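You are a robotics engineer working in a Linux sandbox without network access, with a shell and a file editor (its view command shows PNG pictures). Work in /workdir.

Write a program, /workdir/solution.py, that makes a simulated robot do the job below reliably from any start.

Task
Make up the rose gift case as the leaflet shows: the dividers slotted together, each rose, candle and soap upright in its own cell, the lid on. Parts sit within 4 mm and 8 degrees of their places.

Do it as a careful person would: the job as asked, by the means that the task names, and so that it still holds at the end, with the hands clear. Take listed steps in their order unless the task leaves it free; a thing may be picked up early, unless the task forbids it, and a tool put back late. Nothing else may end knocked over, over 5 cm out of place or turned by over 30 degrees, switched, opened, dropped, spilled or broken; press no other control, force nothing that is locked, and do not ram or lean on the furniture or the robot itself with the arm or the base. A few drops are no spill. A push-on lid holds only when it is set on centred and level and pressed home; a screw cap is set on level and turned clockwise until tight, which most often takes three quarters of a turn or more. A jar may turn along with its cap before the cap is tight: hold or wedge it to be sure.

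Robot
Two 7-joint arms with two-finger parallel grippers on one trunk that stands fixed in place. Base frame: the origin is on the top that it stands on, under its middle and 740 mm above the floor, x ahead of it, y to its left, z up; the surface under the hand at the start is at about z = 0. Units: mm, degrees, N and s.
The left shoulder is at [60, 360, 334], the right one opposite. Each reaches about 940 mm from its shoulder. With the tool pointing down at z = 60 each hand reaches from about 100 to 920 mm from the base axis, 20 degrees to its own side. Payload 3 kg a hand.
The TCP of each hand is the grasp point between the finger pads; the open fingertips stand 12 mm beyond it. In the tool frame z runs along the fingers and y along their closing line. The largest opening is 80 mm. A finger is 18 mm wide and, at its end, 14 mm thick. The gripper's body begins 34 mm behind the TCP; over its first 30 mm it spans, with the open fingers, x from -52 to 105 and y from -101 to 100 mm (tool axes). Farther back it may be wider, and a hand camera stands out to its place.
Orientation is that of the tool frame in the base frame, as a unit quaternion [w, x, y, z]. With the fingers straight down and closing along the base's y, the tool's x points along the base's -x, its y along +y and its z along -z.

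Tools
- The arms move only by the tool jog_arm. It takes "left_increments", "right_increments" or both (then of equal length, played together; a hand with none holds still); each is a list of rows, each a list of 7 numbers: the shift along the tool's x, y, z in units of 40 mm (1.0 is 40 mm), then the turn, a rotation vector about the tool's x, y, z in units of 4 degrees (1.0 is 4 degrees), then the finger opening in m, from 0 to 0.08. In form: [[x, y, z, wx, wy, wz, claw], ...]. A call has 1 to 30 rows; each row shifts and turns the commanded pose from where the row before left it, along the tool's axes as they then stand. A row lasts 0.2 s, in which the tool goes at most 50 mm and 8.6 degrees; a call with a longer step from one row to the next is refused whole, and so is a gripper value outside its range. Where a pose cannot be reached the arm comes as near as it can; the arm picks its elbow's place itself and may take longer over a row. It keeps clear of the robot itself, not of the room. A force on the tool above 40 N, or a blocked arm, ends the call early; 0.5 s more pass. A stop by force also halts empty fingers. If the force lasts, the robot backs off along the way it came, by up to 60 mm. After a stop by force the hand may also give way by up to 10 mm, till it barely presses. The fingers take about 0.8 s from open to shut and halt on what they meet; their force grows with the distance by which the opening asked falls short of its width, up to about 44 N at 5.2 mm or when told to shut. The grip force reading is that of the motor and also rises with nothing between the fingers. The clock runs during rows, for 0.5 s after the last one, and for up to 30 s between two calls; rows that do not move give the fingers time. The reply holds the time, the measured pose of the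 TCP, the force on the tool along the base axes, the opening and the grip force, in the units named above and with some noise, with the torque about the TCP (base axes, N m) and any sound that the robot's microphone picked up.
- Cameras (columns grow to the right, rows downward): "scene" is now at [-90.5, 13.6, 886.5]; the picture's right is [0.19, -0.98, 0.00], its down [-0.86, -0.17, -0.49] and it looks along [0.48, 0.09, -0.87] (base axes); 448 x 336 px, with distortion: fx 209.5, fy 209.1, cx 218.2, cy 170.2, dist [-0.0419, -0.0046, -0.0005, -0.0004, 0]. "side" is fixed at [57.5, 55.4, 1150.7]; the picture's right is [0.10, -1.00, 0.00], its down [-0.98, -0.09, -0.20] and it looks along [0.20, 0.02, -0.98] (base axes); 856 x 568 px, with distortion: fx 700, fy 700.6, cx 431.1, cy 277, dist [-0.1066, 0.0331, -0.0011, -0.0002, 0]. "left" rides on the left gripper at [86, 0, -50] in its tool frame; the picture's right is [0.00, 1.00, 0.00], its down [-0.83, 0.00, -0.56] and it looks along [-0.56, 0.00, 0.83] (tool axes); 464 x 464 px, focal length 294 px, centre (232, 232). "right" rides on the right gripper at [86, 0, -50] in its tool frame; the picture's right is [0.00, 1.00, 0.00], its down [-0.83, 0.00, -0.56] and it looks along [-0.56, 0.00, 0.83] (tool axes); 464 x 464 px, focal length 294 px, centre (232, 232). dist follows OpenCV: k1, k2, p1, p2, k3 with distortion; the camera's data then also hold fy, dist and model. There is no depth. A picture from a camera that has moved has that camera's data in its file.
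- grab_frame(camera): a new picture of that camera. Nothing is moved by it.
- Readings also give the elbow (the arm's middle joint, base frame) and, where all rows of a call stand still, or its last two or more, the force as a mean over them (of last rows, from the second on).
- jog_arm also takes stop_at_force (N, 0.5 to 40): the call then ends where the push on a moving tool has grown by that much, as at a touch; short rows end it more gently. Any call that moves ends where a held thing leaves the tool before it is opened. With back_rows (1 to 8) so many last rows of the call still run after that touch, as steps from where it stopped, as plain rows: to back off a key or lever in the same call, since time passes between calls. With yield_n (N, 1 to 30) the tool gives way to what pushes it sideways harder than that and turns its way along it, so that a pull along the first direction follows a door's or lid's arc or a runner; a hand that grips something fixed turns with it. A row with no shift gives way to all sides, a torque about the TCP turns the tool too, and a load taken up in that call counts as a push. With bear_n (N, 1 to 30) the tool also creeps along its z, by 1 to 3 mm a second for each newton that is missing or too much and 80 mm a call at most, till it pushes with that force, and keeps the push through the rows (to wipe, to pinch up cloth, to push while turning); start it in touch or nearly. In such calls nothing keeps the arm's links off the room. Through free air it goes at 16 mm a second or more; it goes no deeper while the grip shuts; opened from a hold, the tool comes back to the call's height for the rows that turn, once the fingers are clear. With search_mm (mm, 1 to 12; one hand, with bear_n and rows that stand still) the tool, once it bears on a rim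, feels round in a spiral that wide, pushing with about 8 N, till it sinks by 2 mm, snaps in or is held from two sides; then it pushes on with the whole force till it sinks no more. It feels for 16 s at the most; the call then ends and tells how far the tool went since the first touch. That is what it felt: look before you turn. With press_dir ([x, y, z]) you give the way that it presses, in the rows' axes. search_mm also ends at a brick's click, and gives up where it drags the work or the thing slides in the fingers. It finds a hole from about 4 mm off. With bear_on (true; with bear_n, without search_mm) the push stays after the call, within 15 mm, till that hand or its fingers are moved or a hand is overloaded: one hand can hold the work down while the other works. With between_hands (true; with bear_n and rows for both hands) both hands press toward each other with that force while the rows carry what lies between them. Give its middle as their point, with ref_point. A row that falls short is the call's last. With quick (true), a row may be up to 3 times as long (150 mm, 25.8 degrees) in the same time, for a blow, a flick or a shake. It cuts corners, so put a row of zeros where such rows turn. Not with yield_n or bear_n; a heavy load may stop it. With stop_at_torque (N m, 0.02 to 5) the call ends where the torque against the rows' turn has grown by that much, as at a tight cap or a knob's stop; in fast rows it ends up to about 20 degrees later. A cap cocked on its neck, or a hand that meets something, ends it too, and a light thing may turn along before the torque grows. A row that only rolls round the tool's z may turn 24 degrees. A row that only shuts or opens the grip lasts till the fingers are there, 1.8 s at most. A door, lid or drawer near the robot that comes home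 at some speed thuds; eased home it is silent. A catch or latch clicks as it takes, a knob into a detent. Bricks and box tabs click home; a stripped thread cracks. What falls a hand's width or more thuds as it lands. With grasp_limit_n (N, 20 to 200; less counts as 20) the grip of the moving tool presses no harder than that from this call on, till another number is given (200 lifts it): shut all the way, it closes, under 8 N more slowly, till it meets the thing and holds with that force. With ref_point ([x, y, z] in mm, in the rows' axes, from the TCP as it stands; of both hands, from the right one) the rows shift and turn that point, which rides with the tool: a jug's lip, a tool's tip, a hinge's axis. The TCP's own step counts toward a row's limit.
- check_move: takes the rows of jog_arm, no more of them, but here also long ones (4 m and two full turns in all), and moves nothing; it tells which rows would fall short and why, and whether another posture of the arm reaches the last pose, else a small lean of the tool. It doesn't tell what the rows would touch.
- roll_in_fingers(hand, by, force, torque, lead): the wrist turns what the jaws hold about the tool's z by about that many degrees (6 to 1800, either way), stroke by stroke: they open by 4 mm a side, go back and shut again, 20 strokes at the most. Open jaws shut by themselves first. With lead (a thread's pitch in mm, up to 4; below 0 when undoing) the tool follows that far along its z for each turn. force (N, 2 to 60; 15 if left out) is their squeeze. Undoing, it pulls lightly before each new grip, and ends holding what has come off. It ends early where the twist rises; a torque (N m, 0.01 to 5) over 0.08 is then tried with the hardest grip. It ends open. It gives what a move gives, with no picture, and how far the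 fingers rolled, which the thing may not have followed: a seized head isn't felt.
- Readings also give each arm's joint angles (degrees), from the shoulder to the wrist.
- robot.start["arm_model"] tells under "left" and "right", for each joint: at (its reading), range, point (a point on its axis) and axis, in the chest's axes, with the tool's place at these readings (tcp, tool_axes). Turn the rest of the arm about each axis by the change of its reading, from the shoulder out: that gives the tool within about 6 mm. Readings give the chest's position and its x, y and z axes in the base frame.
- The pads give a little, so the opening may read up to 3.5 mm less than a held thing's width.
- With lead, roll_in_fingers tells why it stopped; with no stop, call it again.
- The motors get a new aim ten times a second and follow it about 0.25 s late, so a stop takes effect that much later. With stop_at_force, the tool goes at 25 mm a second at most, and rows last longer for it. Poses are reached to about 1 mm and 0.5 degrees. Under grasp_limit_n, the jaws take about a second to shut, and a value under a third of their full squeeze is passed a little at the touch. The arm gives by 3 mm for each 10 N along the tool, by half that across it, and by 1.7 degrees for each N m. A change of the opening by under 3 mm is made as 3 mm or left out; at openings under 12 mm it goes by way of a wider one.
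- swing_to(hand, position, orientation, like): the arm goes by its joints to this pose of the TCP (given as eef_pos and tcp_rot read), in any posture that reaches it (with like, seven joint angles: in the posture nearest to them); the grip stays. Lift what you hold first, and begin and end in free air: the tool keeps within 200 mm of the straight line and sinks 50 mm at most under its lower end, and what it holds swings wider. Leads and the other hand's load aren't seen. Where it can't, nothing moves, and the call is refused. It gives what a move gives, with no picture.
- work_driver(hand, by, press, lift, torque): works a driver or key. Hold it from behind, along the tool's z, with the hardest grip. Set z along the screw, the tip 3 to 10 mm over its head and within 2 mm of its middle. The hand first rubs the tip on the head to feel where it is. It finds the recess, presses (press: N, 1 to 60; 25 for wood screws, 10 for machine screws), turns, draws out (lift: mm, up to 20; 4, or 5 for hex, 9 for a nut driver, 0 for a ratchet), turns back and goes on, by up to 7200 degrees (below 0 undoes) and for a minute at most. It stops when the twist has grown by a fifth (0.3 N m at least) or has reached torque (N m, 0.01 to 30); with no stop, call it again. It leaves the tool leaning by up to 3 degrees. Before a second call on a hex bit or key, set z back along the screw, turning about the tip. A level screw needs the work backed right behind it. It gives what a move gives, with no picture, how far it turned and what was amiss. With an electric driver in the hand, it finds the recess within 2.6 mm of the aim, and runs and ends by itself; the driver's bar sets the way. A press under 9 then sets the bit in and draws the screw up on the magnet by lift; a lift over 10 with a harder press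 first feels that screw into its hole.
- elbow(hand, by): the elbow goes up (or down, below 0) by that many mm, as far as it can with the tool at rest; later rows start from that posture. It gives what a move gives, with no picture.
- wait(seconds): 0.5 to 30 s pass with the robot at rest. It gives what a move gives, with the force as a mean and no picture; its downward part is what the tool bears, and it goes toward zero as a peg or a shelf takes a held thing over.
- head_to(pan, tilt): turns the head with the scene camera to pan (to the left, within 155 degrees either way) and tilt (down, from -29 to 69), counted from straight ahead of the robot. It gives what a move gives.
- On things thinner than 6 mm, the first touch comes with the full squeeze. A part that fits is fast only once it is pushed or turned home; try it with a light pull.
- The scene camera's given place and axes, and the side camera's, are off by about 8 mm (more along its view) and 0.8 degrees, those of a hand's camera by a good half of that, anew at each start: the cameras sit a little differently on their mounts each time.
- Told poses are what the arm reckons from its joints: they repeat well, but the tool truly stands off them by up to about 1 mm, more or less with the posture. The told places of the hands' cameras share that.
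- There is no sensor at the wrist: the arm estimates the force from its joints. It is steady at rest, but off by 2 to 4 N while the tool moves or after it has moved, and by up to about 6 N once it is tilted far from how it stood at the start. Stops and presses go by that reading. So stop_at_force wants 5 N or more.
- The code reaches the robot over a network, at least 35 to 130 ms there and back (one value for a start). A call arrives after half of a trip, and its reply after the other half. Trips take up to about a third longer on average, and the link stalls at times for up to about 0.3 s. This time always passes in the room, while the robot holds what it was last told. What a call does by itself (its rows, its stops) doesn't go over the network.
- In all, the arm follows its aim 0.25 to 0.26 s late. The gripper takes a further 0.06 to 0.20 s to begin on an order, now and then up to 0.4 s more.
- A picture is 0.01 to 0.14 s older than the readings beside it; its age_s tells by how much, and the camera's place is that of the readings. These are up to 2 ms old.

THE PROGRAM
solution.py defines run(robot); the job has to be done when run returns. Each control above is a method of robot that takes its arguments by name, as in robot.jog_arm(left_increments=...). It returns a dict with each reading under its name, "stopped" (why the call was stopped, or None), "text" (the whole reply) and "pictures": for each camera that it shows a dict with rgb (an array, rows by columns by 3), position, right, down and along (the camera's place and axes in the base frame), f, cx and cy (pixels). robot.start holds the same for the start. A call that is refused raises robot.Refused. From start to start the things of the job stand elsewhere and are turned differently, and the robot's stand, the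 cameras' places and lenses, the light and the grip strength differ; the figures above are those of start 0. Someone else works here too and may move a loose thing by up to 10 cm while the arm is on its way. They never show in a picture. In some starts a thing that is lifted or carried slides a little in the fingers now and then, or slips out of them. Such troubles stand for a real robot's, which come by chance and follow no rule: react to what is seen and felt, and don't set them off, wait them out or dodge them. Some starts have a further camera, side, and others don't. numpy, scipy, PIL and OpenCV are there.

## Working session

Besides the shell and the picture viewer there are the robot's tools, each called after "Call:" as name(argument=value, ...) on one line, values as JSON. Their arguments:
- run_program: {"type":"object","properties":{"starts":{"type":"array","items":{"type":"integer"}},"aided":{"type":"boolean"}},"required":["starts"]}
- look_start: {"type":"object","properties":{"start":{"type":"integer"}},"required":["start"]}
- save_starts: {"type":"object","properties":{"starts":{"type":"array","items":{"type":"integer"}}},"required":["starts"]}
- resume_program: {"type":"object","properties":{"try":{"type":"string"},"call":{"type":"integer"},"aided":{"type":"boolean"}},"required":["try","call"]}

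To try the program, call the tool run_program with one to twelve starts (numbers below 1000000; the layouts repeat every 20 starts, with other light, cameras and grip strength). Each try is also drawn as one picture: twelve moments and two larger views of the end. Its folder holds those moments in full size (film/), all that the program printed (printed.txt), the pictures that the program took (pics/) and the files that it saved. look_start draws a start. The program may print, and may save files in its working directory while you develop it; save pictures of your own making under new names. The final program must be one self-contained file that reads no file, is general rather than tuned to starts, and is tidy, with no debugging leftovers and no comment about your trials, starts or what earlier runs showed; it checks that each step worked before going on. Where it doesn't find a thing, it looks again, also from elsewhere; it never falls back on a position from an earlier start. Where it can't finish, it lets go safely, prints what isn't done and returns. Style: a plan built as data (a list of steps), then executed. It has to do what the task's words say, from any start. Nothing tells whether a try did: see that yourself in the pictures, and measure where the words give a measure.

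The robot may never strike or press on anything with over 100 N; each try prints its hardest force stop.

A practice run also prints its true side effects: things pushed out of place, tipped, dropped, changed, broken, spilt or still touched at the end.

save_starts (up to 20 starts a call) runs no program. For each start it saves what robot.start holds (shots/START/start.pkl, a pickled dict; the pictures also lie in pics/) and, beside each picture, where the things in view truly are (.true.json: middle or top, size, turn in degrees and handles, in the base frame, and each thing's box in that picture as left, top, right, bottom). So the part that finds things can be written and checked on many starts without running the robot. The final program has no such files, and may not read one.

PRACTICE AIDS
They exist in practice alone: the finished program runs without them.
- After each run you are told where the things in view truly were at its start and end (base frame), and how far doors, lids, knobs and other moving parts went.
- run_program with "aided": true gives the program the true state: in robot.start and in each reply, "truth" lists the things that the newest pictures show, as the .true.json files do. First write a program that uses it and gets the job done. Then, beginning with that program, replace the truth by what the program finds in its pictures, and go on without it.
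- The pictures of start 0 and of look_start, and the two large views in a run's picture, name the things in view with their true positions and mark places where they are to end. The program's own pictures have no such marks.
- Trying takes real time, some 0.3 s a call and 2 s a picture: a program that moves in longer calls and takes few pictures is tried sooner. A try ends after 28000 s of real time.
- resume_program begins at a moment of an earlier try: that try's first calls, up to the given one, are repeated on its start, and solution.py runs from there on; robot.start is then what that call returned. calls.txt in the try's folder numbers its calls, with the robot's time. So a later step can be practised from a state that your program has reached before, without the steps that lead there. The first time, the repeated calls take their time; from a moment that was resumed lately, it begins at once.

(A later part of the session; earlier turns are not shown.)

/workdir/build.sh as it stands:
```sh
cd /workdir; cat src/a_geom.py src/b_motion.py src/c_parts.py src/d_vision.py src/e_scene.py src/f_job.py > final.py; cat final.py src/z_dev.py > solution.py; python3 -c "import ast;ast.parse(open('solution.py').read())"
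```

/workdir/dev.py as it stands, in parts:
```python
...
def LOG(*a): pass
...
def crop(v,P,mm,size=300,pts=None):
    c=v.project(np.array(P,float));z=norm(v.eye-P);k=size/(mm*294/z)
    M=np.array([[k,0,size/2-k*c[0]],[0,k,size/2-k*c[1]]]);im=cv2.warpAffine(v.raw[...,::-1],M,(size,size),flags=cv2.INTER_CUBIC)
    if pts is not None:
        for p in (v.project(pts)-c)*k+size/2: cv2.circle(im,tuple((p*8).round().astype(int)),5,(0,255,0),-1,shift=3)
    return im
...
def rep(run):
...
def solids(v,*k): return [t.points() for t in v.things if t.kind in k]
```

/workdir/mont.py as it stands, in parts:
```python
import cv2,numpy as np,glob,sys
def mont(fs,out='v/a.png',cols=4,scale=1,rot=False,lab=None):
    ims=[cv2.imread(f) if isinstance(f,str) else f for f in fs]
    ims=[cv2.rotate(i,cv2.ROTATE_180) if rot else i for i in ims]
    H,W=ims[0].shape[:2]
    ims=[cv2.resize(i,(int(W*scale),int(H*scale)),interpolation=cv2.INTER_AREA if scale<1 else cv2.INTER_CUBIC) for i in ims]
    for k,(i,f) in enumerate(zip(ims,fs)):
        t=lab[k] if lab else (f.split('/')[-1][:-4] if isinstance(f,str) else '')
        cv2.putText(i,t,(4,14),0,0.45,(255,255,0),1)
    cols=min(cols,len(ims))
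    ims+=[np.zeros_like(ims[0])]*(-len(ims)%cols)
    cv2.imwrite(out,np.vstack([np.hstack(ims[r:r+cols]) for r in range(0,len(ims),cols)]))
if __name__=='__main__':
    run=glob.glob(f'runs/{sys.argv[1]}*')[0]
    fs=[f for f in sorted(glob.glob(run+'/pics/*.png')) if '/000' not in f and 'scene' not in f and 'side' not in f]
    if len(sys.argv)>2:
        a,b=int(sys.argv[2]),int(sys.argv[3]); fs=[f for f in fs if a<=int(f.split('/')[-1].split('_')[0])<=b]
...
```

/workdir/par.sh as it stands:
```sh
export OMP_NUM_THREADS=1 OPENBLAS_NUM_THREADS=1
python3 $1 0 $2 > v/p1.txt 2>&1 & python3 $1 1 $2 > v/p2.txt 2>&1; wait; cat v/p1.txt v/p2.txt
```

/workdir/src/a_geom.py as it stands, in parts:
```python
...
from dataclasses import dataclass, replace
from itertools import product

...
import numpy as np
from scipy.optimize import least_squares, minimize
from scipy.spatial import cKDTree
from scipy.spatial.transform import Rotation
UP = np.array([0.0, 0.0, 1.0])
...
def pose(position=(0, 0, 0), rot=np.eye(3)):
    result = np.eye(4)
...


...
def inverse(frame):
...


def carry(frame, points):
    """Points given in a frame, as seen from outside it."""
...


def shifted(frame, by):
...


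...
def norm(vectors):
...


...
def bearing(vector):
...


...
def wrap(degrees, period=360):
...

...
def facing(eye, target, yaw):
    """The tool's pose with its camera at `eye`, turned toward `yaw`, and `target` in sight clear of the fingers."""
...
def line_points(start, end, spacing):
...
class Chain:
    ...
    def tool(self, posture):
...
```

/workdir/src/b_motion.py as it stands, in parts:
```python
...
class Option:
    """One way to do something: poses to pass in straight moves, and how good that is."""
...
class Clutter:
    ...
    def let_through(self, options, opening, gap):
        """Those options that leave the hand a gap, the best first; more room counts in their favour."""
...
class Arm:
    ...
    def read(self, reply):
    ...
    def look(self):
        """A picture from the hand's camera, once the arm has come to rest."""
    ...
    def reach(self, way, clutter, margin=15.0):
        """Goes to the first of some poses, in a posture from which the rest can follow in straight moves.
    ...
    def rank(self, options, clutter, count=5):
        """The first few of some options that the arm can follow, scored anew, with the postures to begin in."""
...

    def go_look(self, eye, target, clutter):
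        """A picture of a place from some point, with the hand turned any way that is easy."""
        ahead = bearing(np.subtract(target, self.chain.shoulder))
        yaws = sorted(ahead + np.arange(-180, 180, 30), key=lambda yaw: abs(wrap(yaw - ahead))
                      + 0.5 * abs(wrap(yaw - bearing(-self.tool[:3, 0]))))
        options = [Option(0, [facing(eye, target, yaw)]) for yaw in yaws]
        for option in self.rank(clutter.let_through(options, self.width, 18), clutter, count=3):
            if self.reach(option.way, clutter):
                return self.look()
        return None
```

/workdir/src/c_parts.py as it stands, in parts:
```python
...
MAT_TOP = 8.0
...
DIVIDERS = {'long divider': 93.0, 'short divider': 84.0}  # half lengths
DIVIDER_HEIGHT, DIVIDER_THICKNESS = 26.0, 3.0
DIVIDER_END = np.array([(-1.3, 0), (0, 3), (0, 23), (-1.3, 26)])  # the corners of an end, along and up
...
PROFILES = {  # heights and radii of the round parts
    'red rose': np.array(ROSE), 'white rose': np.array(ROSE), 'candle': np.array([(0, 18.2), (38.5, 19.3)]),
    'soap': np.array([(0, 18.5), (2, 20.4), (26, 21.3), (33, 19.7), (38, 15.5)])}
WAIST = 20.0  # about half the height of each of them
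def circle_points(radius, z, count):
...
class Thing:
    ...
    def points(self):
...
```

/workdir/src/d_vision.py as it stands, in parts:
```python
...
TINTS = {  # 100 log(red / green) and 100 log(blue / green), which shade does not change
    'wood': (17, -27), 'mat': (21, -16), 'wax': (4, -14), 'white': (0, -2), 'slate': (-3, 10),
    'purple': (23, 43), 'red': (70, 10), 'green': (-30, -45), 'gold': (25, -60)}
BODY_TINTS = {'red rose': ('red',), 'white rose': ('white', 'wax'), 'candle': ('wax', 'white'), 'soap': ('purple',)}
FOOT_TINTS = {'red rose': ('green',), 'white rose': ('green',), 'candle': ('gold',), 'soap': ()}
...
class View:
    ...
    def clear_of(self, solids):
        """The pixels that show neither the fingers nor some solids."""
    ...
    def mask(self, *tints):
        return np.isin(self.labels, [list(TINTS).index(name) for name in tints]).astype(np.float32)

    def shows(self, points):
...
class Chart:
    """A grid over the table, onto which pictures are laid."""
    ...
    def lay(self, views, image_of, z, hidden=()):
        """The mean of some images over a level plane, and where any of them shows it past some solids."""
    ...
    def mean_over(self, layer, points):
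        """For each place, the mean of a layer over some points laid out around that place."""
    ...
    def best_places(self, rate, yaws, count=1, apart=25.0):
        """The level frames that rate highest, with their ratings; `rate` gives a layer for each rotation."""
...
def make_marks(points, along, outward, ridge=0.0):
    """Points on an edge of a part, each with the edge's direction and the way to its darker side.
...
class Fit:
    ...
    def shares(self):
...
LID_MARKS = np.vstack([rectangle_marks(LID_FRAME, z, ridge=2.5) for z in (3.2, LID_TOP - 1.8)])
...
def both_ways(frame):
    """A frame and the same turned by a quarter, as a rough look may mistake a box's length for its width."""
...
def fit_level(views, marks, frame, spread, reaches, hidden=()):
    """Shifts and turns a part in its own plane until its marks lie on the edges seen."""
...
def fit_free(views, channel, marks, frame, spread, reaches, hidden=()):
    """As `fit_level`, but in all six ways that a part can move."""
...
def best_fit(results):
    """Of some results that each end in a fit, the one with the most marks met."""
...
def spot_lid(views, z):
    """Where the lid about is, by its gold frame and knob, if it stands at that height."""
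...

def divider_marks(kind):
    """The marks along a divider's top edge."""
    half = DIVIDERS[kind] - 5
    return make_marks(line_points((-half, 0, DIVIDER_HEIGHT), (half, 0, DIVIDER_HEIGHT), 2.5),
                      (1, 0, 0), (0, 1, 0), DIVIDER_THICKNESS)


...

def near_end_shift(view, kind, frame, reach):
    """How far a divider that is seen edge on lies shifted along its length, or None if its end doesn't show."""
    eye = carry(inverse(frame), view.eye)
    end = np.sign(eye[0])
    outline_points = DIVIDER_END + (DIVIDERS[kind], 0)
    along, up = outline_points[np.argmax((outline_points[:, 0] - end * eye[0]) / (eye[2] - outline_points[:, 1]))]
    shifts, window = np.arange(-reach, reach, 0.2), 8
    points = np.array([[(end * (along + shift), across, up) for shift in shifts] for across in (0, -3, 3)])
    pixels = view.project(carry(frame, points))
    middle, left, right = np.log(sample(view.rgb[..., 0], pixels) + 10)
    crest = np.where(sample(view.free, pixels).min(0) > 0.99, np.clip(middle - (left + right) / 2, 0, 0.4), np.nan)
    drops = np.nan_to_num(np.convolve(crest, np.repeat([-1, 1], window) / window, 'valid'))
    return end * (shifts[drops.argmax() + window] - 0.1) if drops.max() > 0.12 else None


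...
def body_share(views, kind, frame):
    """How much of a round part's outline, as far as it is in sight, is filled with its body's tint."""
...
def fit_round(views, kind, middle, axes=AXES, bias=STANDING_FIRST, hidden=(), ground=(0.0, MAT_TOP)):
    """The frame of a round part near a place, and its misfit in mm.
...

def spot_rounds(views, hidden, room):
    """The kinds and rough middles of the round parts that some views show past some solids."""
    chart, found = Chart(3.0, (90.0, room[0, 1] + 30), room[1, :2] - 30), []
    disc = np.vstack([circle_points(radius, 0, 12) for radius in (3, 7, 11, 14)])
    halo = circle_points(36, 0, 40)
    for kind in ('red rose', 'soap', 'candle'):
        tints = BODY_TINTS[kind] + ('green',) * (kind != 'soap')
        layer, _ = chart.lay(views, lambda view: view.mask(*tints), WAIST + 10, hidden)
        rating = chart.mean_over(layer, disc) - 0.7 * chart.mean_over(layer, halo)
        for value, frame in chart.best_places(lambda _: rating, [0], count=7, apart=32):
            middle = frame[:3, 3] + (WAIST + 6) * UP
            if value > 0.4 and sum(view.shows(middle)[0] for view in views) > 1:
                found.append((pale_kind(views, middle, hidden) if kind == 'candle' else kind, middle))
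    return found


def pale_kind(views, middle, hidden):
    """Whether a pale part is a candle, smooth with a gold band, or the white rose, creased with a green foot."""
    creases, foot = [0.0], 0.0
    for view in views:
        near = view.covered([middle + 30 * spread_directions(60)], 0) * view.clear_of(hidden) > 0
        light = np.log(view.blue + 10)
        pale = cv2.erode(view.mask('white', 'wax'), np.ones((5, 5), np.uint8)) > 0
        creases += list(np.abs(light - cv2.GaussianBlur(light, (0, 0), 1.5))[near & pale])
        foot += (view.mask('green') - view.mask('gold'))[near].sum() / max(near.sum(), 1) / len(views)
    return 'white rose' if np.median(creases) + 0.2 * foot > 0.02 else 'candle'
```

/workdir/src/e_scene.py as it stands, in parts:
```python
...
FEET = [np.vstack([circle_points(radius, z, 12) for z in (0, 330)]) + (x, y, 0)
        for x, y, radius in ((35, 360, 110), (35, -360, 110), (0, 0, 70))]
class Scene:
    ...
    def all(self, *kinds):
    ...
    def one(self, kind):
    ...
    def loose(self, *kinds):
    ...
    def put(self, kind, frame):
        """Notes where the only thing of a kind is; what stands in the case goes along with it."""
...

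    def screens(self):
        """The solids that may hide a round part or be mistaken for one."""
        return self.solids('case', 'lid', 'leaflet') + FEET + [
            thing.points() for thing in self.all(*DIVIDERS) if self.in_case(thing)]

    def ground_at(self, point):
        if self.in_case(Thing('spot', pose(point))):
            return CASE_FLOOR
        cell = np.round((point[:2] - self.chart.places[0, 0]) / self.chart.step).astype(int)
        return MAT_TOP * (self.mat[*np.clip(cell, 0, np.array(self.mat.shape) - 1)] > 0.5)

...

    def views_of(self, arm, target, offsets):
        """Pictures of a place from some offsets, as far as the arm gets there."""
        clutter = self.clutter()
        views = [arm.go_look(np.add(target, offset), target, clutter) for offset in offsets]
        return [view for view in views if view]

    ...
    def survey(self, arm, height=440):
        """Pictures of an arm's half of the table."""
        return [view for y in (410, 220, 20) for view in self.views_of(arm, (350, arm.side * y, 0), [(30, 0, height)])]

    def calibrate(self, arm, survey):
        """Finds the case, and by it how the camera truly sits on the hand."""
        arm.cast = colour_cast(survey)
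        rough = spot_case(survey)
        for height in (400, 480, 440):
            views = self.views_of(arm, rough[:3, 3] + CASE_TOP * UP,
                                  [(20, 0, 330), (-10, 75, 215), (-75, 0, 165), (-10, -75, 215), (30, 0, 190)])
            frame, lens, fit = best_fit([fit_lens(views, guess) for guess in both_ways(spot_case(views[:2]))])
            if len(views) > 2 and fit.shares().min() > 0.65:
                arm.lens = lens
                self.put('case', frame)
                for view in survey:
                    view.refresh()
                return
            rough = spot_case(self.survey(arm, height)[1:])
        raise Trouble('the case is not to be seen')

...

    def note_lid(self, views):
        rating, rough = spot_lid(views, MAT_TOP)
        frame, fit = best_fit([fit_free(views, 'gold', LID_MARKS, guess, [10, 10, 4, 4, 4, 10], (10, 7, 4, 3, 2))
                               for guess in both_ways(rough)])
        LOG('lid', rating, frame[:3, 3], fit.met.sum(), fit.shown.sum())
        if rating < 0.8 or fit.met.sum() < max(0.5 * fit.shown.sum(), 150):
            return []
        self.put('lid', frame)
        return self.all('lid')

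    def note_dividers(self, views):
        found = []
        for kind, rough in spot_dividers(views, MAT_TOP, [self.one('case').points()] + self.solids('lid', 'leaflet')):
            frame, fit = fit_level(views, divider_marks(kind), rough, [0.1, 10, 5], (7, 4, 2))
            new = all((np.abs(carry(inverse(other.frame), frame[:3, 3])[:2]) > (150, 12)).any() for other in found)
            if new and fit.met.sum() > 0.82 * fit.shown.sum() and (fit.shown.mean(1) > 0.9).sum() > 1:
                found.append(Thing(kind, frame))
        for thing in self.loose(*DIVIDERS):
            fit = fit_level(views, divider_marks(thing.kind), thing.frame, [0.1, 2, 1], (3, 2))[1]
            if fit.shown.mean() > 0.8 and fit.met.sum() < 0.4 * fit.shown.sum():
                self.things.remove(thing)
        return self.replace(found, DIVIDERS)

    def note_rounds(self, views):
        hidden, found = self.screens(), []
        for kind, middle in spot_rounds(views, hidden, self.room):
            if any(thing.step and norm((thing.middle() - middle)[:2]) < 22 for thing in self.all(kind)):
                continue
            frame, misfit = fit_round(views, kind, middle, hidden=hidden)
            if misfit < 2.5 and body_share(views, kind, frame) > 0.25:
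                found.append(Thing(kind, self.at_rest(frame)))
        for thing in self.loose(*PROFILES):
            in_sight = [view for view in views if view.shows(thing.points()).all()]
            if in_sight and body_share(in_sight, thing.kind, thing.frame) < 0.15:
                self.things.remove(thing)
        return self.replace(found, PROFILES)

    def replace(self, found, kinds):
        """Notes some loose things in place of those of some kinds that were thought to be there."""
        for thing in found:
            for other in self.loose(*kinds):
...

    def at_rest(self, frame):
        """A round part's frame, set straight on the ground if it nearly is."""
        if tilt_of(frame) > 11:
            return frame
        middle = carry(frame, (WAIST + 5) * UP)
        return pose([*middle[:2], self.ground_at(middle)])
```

View /workdir/v/a.png

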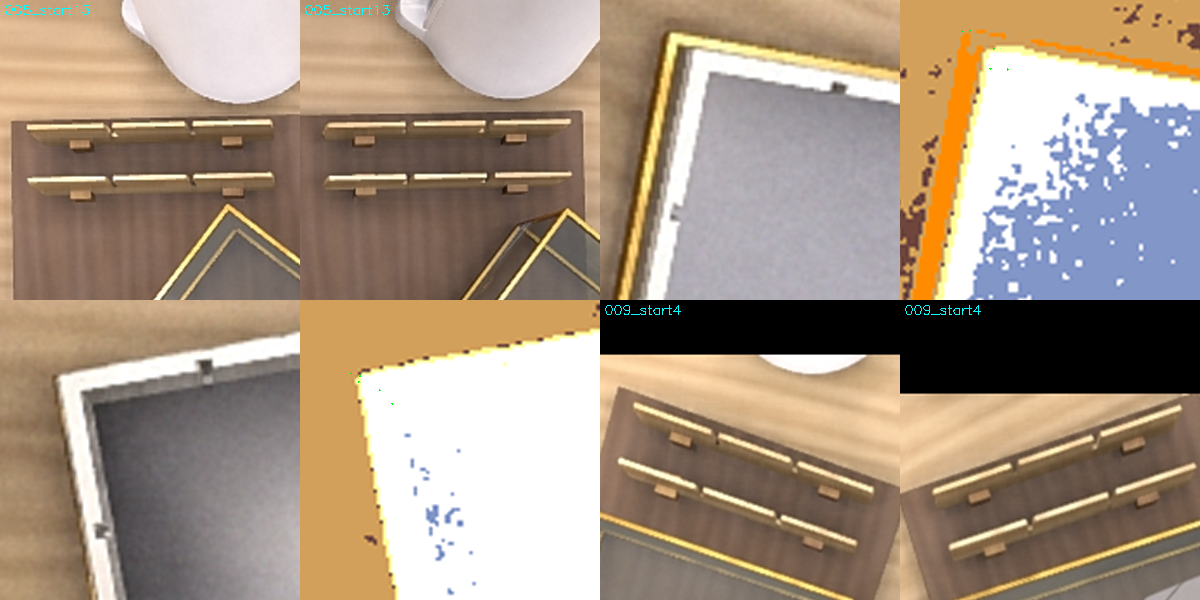

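```bash
cd /workdir && python3 - <<'E'
s=open('src/d_vision.py').read()
a=s.index("def divider_marks(");b=s.index("def near_end_shift(")
s=s[:a]+'''def edge_marks(half):
    """The marks along a divider's top edge, up to some distance from its middle."""
    return make_marks(line_points((-half, 0, DIVIDER_HEIGHT), (half, 0, DIVIDER_HEIGHT), 2),
                      (1, 0, 0), (0, 1, 0), DIVIDER_THICKNESS)


def spot_edges(views, z, hidden):
    """The rough frames of what may be dividers that stand at a height, by their bright top edges."""
    def ridges(view):
        crests = cv2.morphologyEx(np.log(view.blue + 10), cv2.MORPH_TOPHAT, np.ones((9, 9), np.uint8))
        return cv2.blur(np.minimum(crests, 0.5) * view.clear_of(hidden), (3, 3))

    chart, line = Chart(3.0, high=(600.0, 800.0)), line_points((-84, 0, 0), (84, 0, 0), 1)
    layer, _ = chart.lay(views, ridges, z + DIVIDER_HEIGHT)
    places = chart.best_places(lambda rot: chart.mean_over(layer, line @ rot.T), np.arange(0, 180, 3), count=12)
    return [shifted(frame, z * UP) for rating, frame in places if rating > 0.12]


def measure_divider(views, frame):
    """The divider whose top edge runs near a frame's x axis, if two pictures show all of it; else None."""
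    frame, marks, lit = fit_level(views, edge_marks(60), frame, [0.1, 10, 5], (7, 4))[0], edge_marks(140), []
    for view in views:
        own, fit = fit_level([view], edge_marks(60), frame, [0.1, 3, 1], (4, 2))
        if fit.met.mean() > 0.7:
            fit = fit_level([view], marks, own, [0.1, 0.3, 0.1], (2,))[1]
            lit.append(fit.met[0] - 0.5 * fit.shown[0])
    if len(lit) < 2:
        return None
    rating, kind, middle = max((np.mean(lit, 0)[np.abs(marks[:, 0] - middle) < half].sum(), kind, middle)
                               for kind, half in DIVIDERS.items() for middle in np.arange(-49.5, 50))
    return Thing(kind, frame @ pose((middle, 0, 0))) if 0.33 < rating / DIVIDERS[kind] else None


'''+s[b:]
a=s.index("def spot_rounds(");b=s.index("def pale_kind(")
s=s[:a]+'''def spot_rounds(views, kind, hidden, room):
    """The rough middles of the round parts of about a kind's tint that some views show past some solids."""
    chart = Chart(3.0, (90.0, room[0, 1] + 30), room[1, :2] - 30)
    disc = np.vstack([circle_points(radius, 0, 12) for radius in (3, 7, 11, 14)])
    layer, _ = chart.lay(views, lambda view: view.mask(*BODY_TINTS[kind], *FOOT_TINTS[kind]), WAIST + 10, hidden)
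    rating = chart.mean_over(layer, disc) - 0.7 * chart.mean_over(layer, circle_points(36, 0, 40))
    return [frame[:3, 3] + (WAIST + 6) * UP
            for value, frame in chart.best_places(lambda _: rating, [0], count=7, apart=32) if value > 0.4]


'''+s[b:]
s=s.replace('''        return np.isin(self.labels, [list(TINTS).index(name) for name in tints]).astype(np.float32)''','''        return np.float32([name in tints for name in TINTS])[self.labels]''')
open('src/d_vision.py','w').write(s)

s=open('src/e_scene.py').read()
a=s.index("    def screens(");b=s.index("    def ground_at(")
s=s[:a]+'''    def screens(self, kind):
        """The solids that may hide a round part or be mistaken for it; the case's floor can shine like a pale one."""
        if 'white' in BODY_TINTS[kind]:
            return [self.one('case').points()] + self.solids('lid', 'leaflet') + FEET
        return self.solids('case', 'leaflet') + [thing.points() for thing in self.all(*DIVIDERS) if thing.step]

'''+s[b:]
a=s.index("    def note_lid(");b=s.index("    def at_rest(")
s=s[:a]+'''    def note_lid(self, views):
        rating, rough = spot_lid(views, MAT_TOP)
        if rating < 1 or not all(view.shows(rough[:3, 3])[0] for view in views[:2]):
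            return []
        frame, fit = best_fit([fit_free(views, 'gold', LID_MARKS, guess, [10, 10, 4, 4, 4, 10], (10, 7, 4, 3, 2))
                               for guess in both_ways(rough)])
        LOG('lid', rating, frame[:3, 3], fit.met.sum(), fit.shown.sum())
        if fit.met.sum() < max(0.5 * fit.shown.sum(), 150):
            return []
        self.put('lid', frame)
        return self.all('lid')

    def note_dividers(self, views):
        if sum(thing.step is not None for thing in self.all(*DIVIDERS)) == 4:
            return []
        found = []
        for rough in spot_edges(views, MAT_TOP, [self.one('case').points()] + self.solids('lid', 'leaflet')):
            if all((np.abs(carry(inverse(other.frame), rough[:3, 3])[:2]) > (150, 15)).any() for other in found):
                found += filter(None, [measure_divider(views, rough)])
        for thing in self.loose(*DIVIDERS):
            fit = fit_level(views, edge_marks(80), thing.frame, [0.1, 3, 1], (4, 2))[1]
            if fit.shown.mean() > 0.8 and fit.met.sum() < 0.3 * fit.shown.sum():
                self.things.remove(thing)
        return self.replace(found, DIVIDERS)

    def note_rounds(self, views):
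        for thing in self.loose(*PROFILES):
            in_sight = [view for view in views if view.shows(thing.points()).all()]
            if in_sight and body_share(in_sight, thing.kind, thing.frame) < 0.15:
                self.things.remove(thing)
        found = []
        for tint in ('red rose', 'soap', 'white rose'):
            hidden = self.screens(tint)
            for middle in spot_rounds(views, tint, hidden, self.room):
                kind = pale_kind(views, middle, hidden) if tint == 'white rose' else tint
                known = [thing for thing in self.all(*PROFILES) if norm((thing.middle() - middle)[:2]) < 22]
                in_sight = [view for view in views if view.shows(middle)[0]]
                if any(thing.step for thing in known) or len(in_sight) < 1 + bool(known):
                    continue
                frame, misfit = fit_round(in_sight, kind, middle, hidden=hidden)
                if misfit < 2.5 and body_share(in_sight, kind, frame) > 0.25:
                    found.append(Thing(kind, self.at_rest(frame)))
        return self.replace(found, PROFILES)

    def replace(self, found, kinds):
        """Notes some loose things in place of those of some kinds that were thought to be there."""
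        for thing in found:
            for other in self.loose(*kinds):
                if norm(other.middle() - thing.middle()) < 25:
                    self.things.remove(other)
            self.things.append(thing)
        return [thing for thing in found if thing in self.things]

'''+s[b:]
s=s.replace('''    def views_of(self, arm, target, offsets):
        """Pictures of a place from some offsets, as far as the arm gets there."""
        clutter = self.clutter()
        views = [arm.go_look(np.add(target, offset), target, clutter) for offset in offsets]
''','''    def views_of(self, arm, target, offsets, swerves=repeat(0)):
        """Pictures of a place from some offsets, as far as the arm gets there."""
        clutter = self.clutter()
        views = [arm.go_look(np.add(target, offset), target, clutter, swerve)
                 for offset, swerve in zip(offsets, swerves)]
''')
s=s.replace('''[(20, 0, 330), (-10, 75, 215), (-75, 0, 165), (-10, -75, 215), (30, 0, 190)])''','''[(20, 0, 330), (30, 0, 200), (-10, -75, 215), (-75, 0, 165), (-10, 75, 215)],
                                  [0, 0, 90, 0, -90])''')
s=s.replace("for y in (410, 220, 20)","for y in (450, 240, 30)")
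open('src/e_scene.py','w').write(s)
s=open('src/b_motion.py').read()
a=s.index("    def go_look(")
s=s[:a]+'''    def go_look(self, eye, target, clutter, swerve):
        """A picture of a place from some point, with the hand turned about `swerve` from straight out; or None."""
        ahead = bearing(np.subtract(target, self.chain.shoulder)) + swerve
        options = [Option(-0.2 * abs(off) - 0.05 * abs(wrap(ahead + off - bearing(-self.tool[:3, 0]))),
                          [facing(eye, target, ahead + off)]) for off in range(-180, 180, 30)]
        for option in self.rank(clutter.let_through(options, self.width, 18), clutter, count=3):
            if self.reach(option.way, clutter):
                return self.look()
        return None
'''
open('src/b_motion.py','w').write(s)
s=open('src/a_geom.py').read()
s=s.replace("from itertools import product","from itertools import product, repeat").replace("from scipy.optimize import least_squares, minimize\n","")
open('src/a_geom.py','w').write(s)
E
sh par.sh t_sur.py
cat > t1.py <<'E'
exec(open('dev.py').read())
for run in ('008_start7','008_start2','009_start7','009_start2','009_start4'):
    V=rep(run);tags=[d['tag'] for d in V]
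    for k,t in enumerate(tags):
        if 'divider/come_over' in t:
            v=V[k];th=min([t for t in v.things if t.kind in DIVIDERS],key=lambda t:abs(carry(inverse(t.frame),v.tool[:3,3])[1])+.01*norm(t.frame[:3,3]-v.tool[:3,3]))
            f,fit=fit_level([v],edge_marks(70),th.frame,[.1,10,5],(10,4,2));s=near_end_shift(v,th.kind,f,20)
            tr=min([t for t in v.truth if t['name']==th.kind],key=lambda t:norm(t['centre']-th.middle()));e=carry(inverse(f),tr['centre'])
            print();print(run,k,th.kind[0],f'{fit.shares()[0]:.2f} shift',s and round(s,1),'true',e[:2].round(1),end=' | ')
        elif t in('gripped','lifted','low','in') or 'divider/hover' in t:
            v=V[k]
            if v.held and v.held[0] in DIVIDERS:
                f0=v.tool@inverse(v.held[1]);f,fit=fit_level([v],edge_marks(DIVIDERS[v.held[0]]-4),f0,[.1,1.5,.7],(10,4,2));s=near_end_shift(v,v.held[0],f,20)
                print(t[-3:],f'{fit.shares()[0]:.1f} y{fit.values[1]:.1f}',s and round(s,1),end='; ')
E
python3 t1.py
```

```text
005_start13 1 ['1.6:503/569'] ['lid d4 tilt3/4'] 4s
006_start0 1 ['1.6:434/553'] [] 7s
006_start11 1 ['1.8:732/869'] [] 6s
006_start15 1 ['1.5:799/905'] ['lid d4 tilt4/4'] 6s
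006_start2 1 ['1.9:812/928'] [] 5s
006_start5 1 ['1.9:896/1019'] ['rose d4 tilt85/78'] 4s
009_start2 1 ['1.8:747/868'] ['rose d4 tilt74/78'] 5s
009_start7 1 ['1.8:816/967'] ['rose d1 tilt16/0'] 5s
005_start8 1 ['1.5:402/571'] ['candle d4 tilt83/69', 'rose d6 tilt173/0', 'rose d3 tilt21/0'] 4s
006_start10 1 ['1.9:756/909'] ['rose d1 tilt15/0'] 6s
006_start14 1 ['1.7:483/544'] [] 6s
006_start18 1 ['1.7:735/802'] ['rose d2 tilt53/78'] 5s
006_start4 1 ['1.8:793/951'] [] 5s
006_start9 1 ['1.8:783/873'] ['soap d2 tilt0/16'] 5s
009_start4 1 ['1.8:614/882'] ['long divider d5 tilt0/0', 'long divider d4 tilt0/0'] 7s

008_start7 18 l 0.99 shift -0.1 true [-0.6 -0.5] | ped 1.0 y0.9 -0.7; ted 1.0 y0.5 -0.9; ver 1.0 y0.2 -1.5; low 1.0 y0.5 0.9; in 1.0 y0.7 3.5; 
008_start7 29 l 0.96 shift 0.9 true [-0.2 -0.1] | ped 1.0 y0.4 0.7; ted 1.0 y0.3 8.3; ver 0.9 y-0.5 -0.5; low 1.0 y-0.1 -1.1; in 1.0 y-0.5 16.7; 
008_start7 40 s 1.00 shift -1.7 true [-0.4  0.7] | ped 1.0 y-1.0 -0.5; ted 0.0 y0.0 None; 
008_start2 18 l 0.97 shift 2.1 true [-0.3 -1.9] | 
008_start2 21 l 0.96 shift 2.7 true [-0.3 -1.8] | ped 0.8 y0.6 0.7; ted 0.7 y0.7 3.7; 
009_start7 18 l 1.00 shift 0.5 true [-0.4  0.7] | ped 1.0 y-0.8 -0.5; ted 1.0 y-1.2 -0.5; ver 1.0 y-0.2 0.1; low 1.0 y-0.2 0.9; in 1.0 y-0.6 5.9; 
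009_start7 29 l 0.99 shift 0.1 true [-0.3  0.7] | ped 1.0 y-0.9 1.3; ted 0.8 y-0.7 7.1; ver 0.5 y-0.0 0.3; low 0.6 y-0.3 0.1; in 1.0 y0.1 13.1; 
009_start7 40 s 1.00 shift -0.3 true [-0.6 -1.2] | 
009_start7 43 s 1.00 shift -1.5 true [-1.4 -1.4] | ped 1.0 y0.7 -2.1; ted 0.2 y0.3 -1.7; ver 1.0 y0.5 -1.1; low 1.0 y0.3 -1.3; in 0.6 y0.8 -12.3; 
009_start2 18 l 1.00 shift -0.5 true [0.6 0. ] | 
009_start2 21 l 1.00 shift -0.5 true [0.9 0.1] | ped 1.0 y0.5 -0.1; ted 1.0 y0.6 8.9; ver 1.0 y0.8 -0.1; low 1.0 y0.8 -0.1; in 1.0 y0.6 15.3; 
009_start2 32 s 1.00 shift 0.9 true [-0.3 -0.5] | ped 1.0 y0.2 0.7; ted 0.5 y0.2 1.1; ver 1.0 y-0.2 1.1; low 1.0 y-0.1 0.7; in 1.0 y0.1 -4.3; 
009_start2 43 s 1.00 shift -0.7 true [-1.  -0.5] | ped 1.0 y0.1 -3.5; ted 0.5 y-0.4 -1.9; ver 1.0 y-0.3 -2.1; low 1.0 y-0.0 -1.9; in 1.0 y0.1 None; 
009_start4 18 s 1.00 shift 2.5 true [1.6 0.4] | 
009_start4 21 s 1.00 shift -1.9 true [-2.7  0.1] | ped 1.0 y0.4 -2.3; ted 1.0 y0.8 -2.1; ver 1.0 y0.6 4.5; low 1.0 y0.7 -2.1; in 1.0 y1.0 -1.9; 
```

```bash
cd /workdir && cat > t1.py <<'E'
exec(open('dev.py').read())
ims=[];lab=[]
for run,ks in (('008_start7',(20,22,23)),('009_start7',(20,22,23)),('009_start4',(23,25,26)),('009_start2',(45,47,48))):
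    V=rep(run)
    for k in ks:
        v=V[k];kind=v.held[0]
        f0=v.tool@inverse(v.held[1]);f,fit=fit_level([v],edge_marks(DIVIDERS[kind]-4),f0,[.1,1.5,.7],(10,4,2));s=near_end_shift(v,kind,f,20)
        end=np.sign(carry(inverse(f),v.eye)[0]);P=carry(f,[(end*(DIVIDERS[kind]+a)+(s or 0),y,z) for a,z in DIVIDER_END for y in(-1.5,1.5)])
        ims.append(crop(v,carry(f,(end*DIVIDERS[kind],0,8)),40,300,P));lab.append(f'{run[2:]} {v.tag[-7:]} {s and round(s,1)}')
mont(ims,cols=6,lab=lab)
E
python3 t1.py
```

```text
(no output)
```

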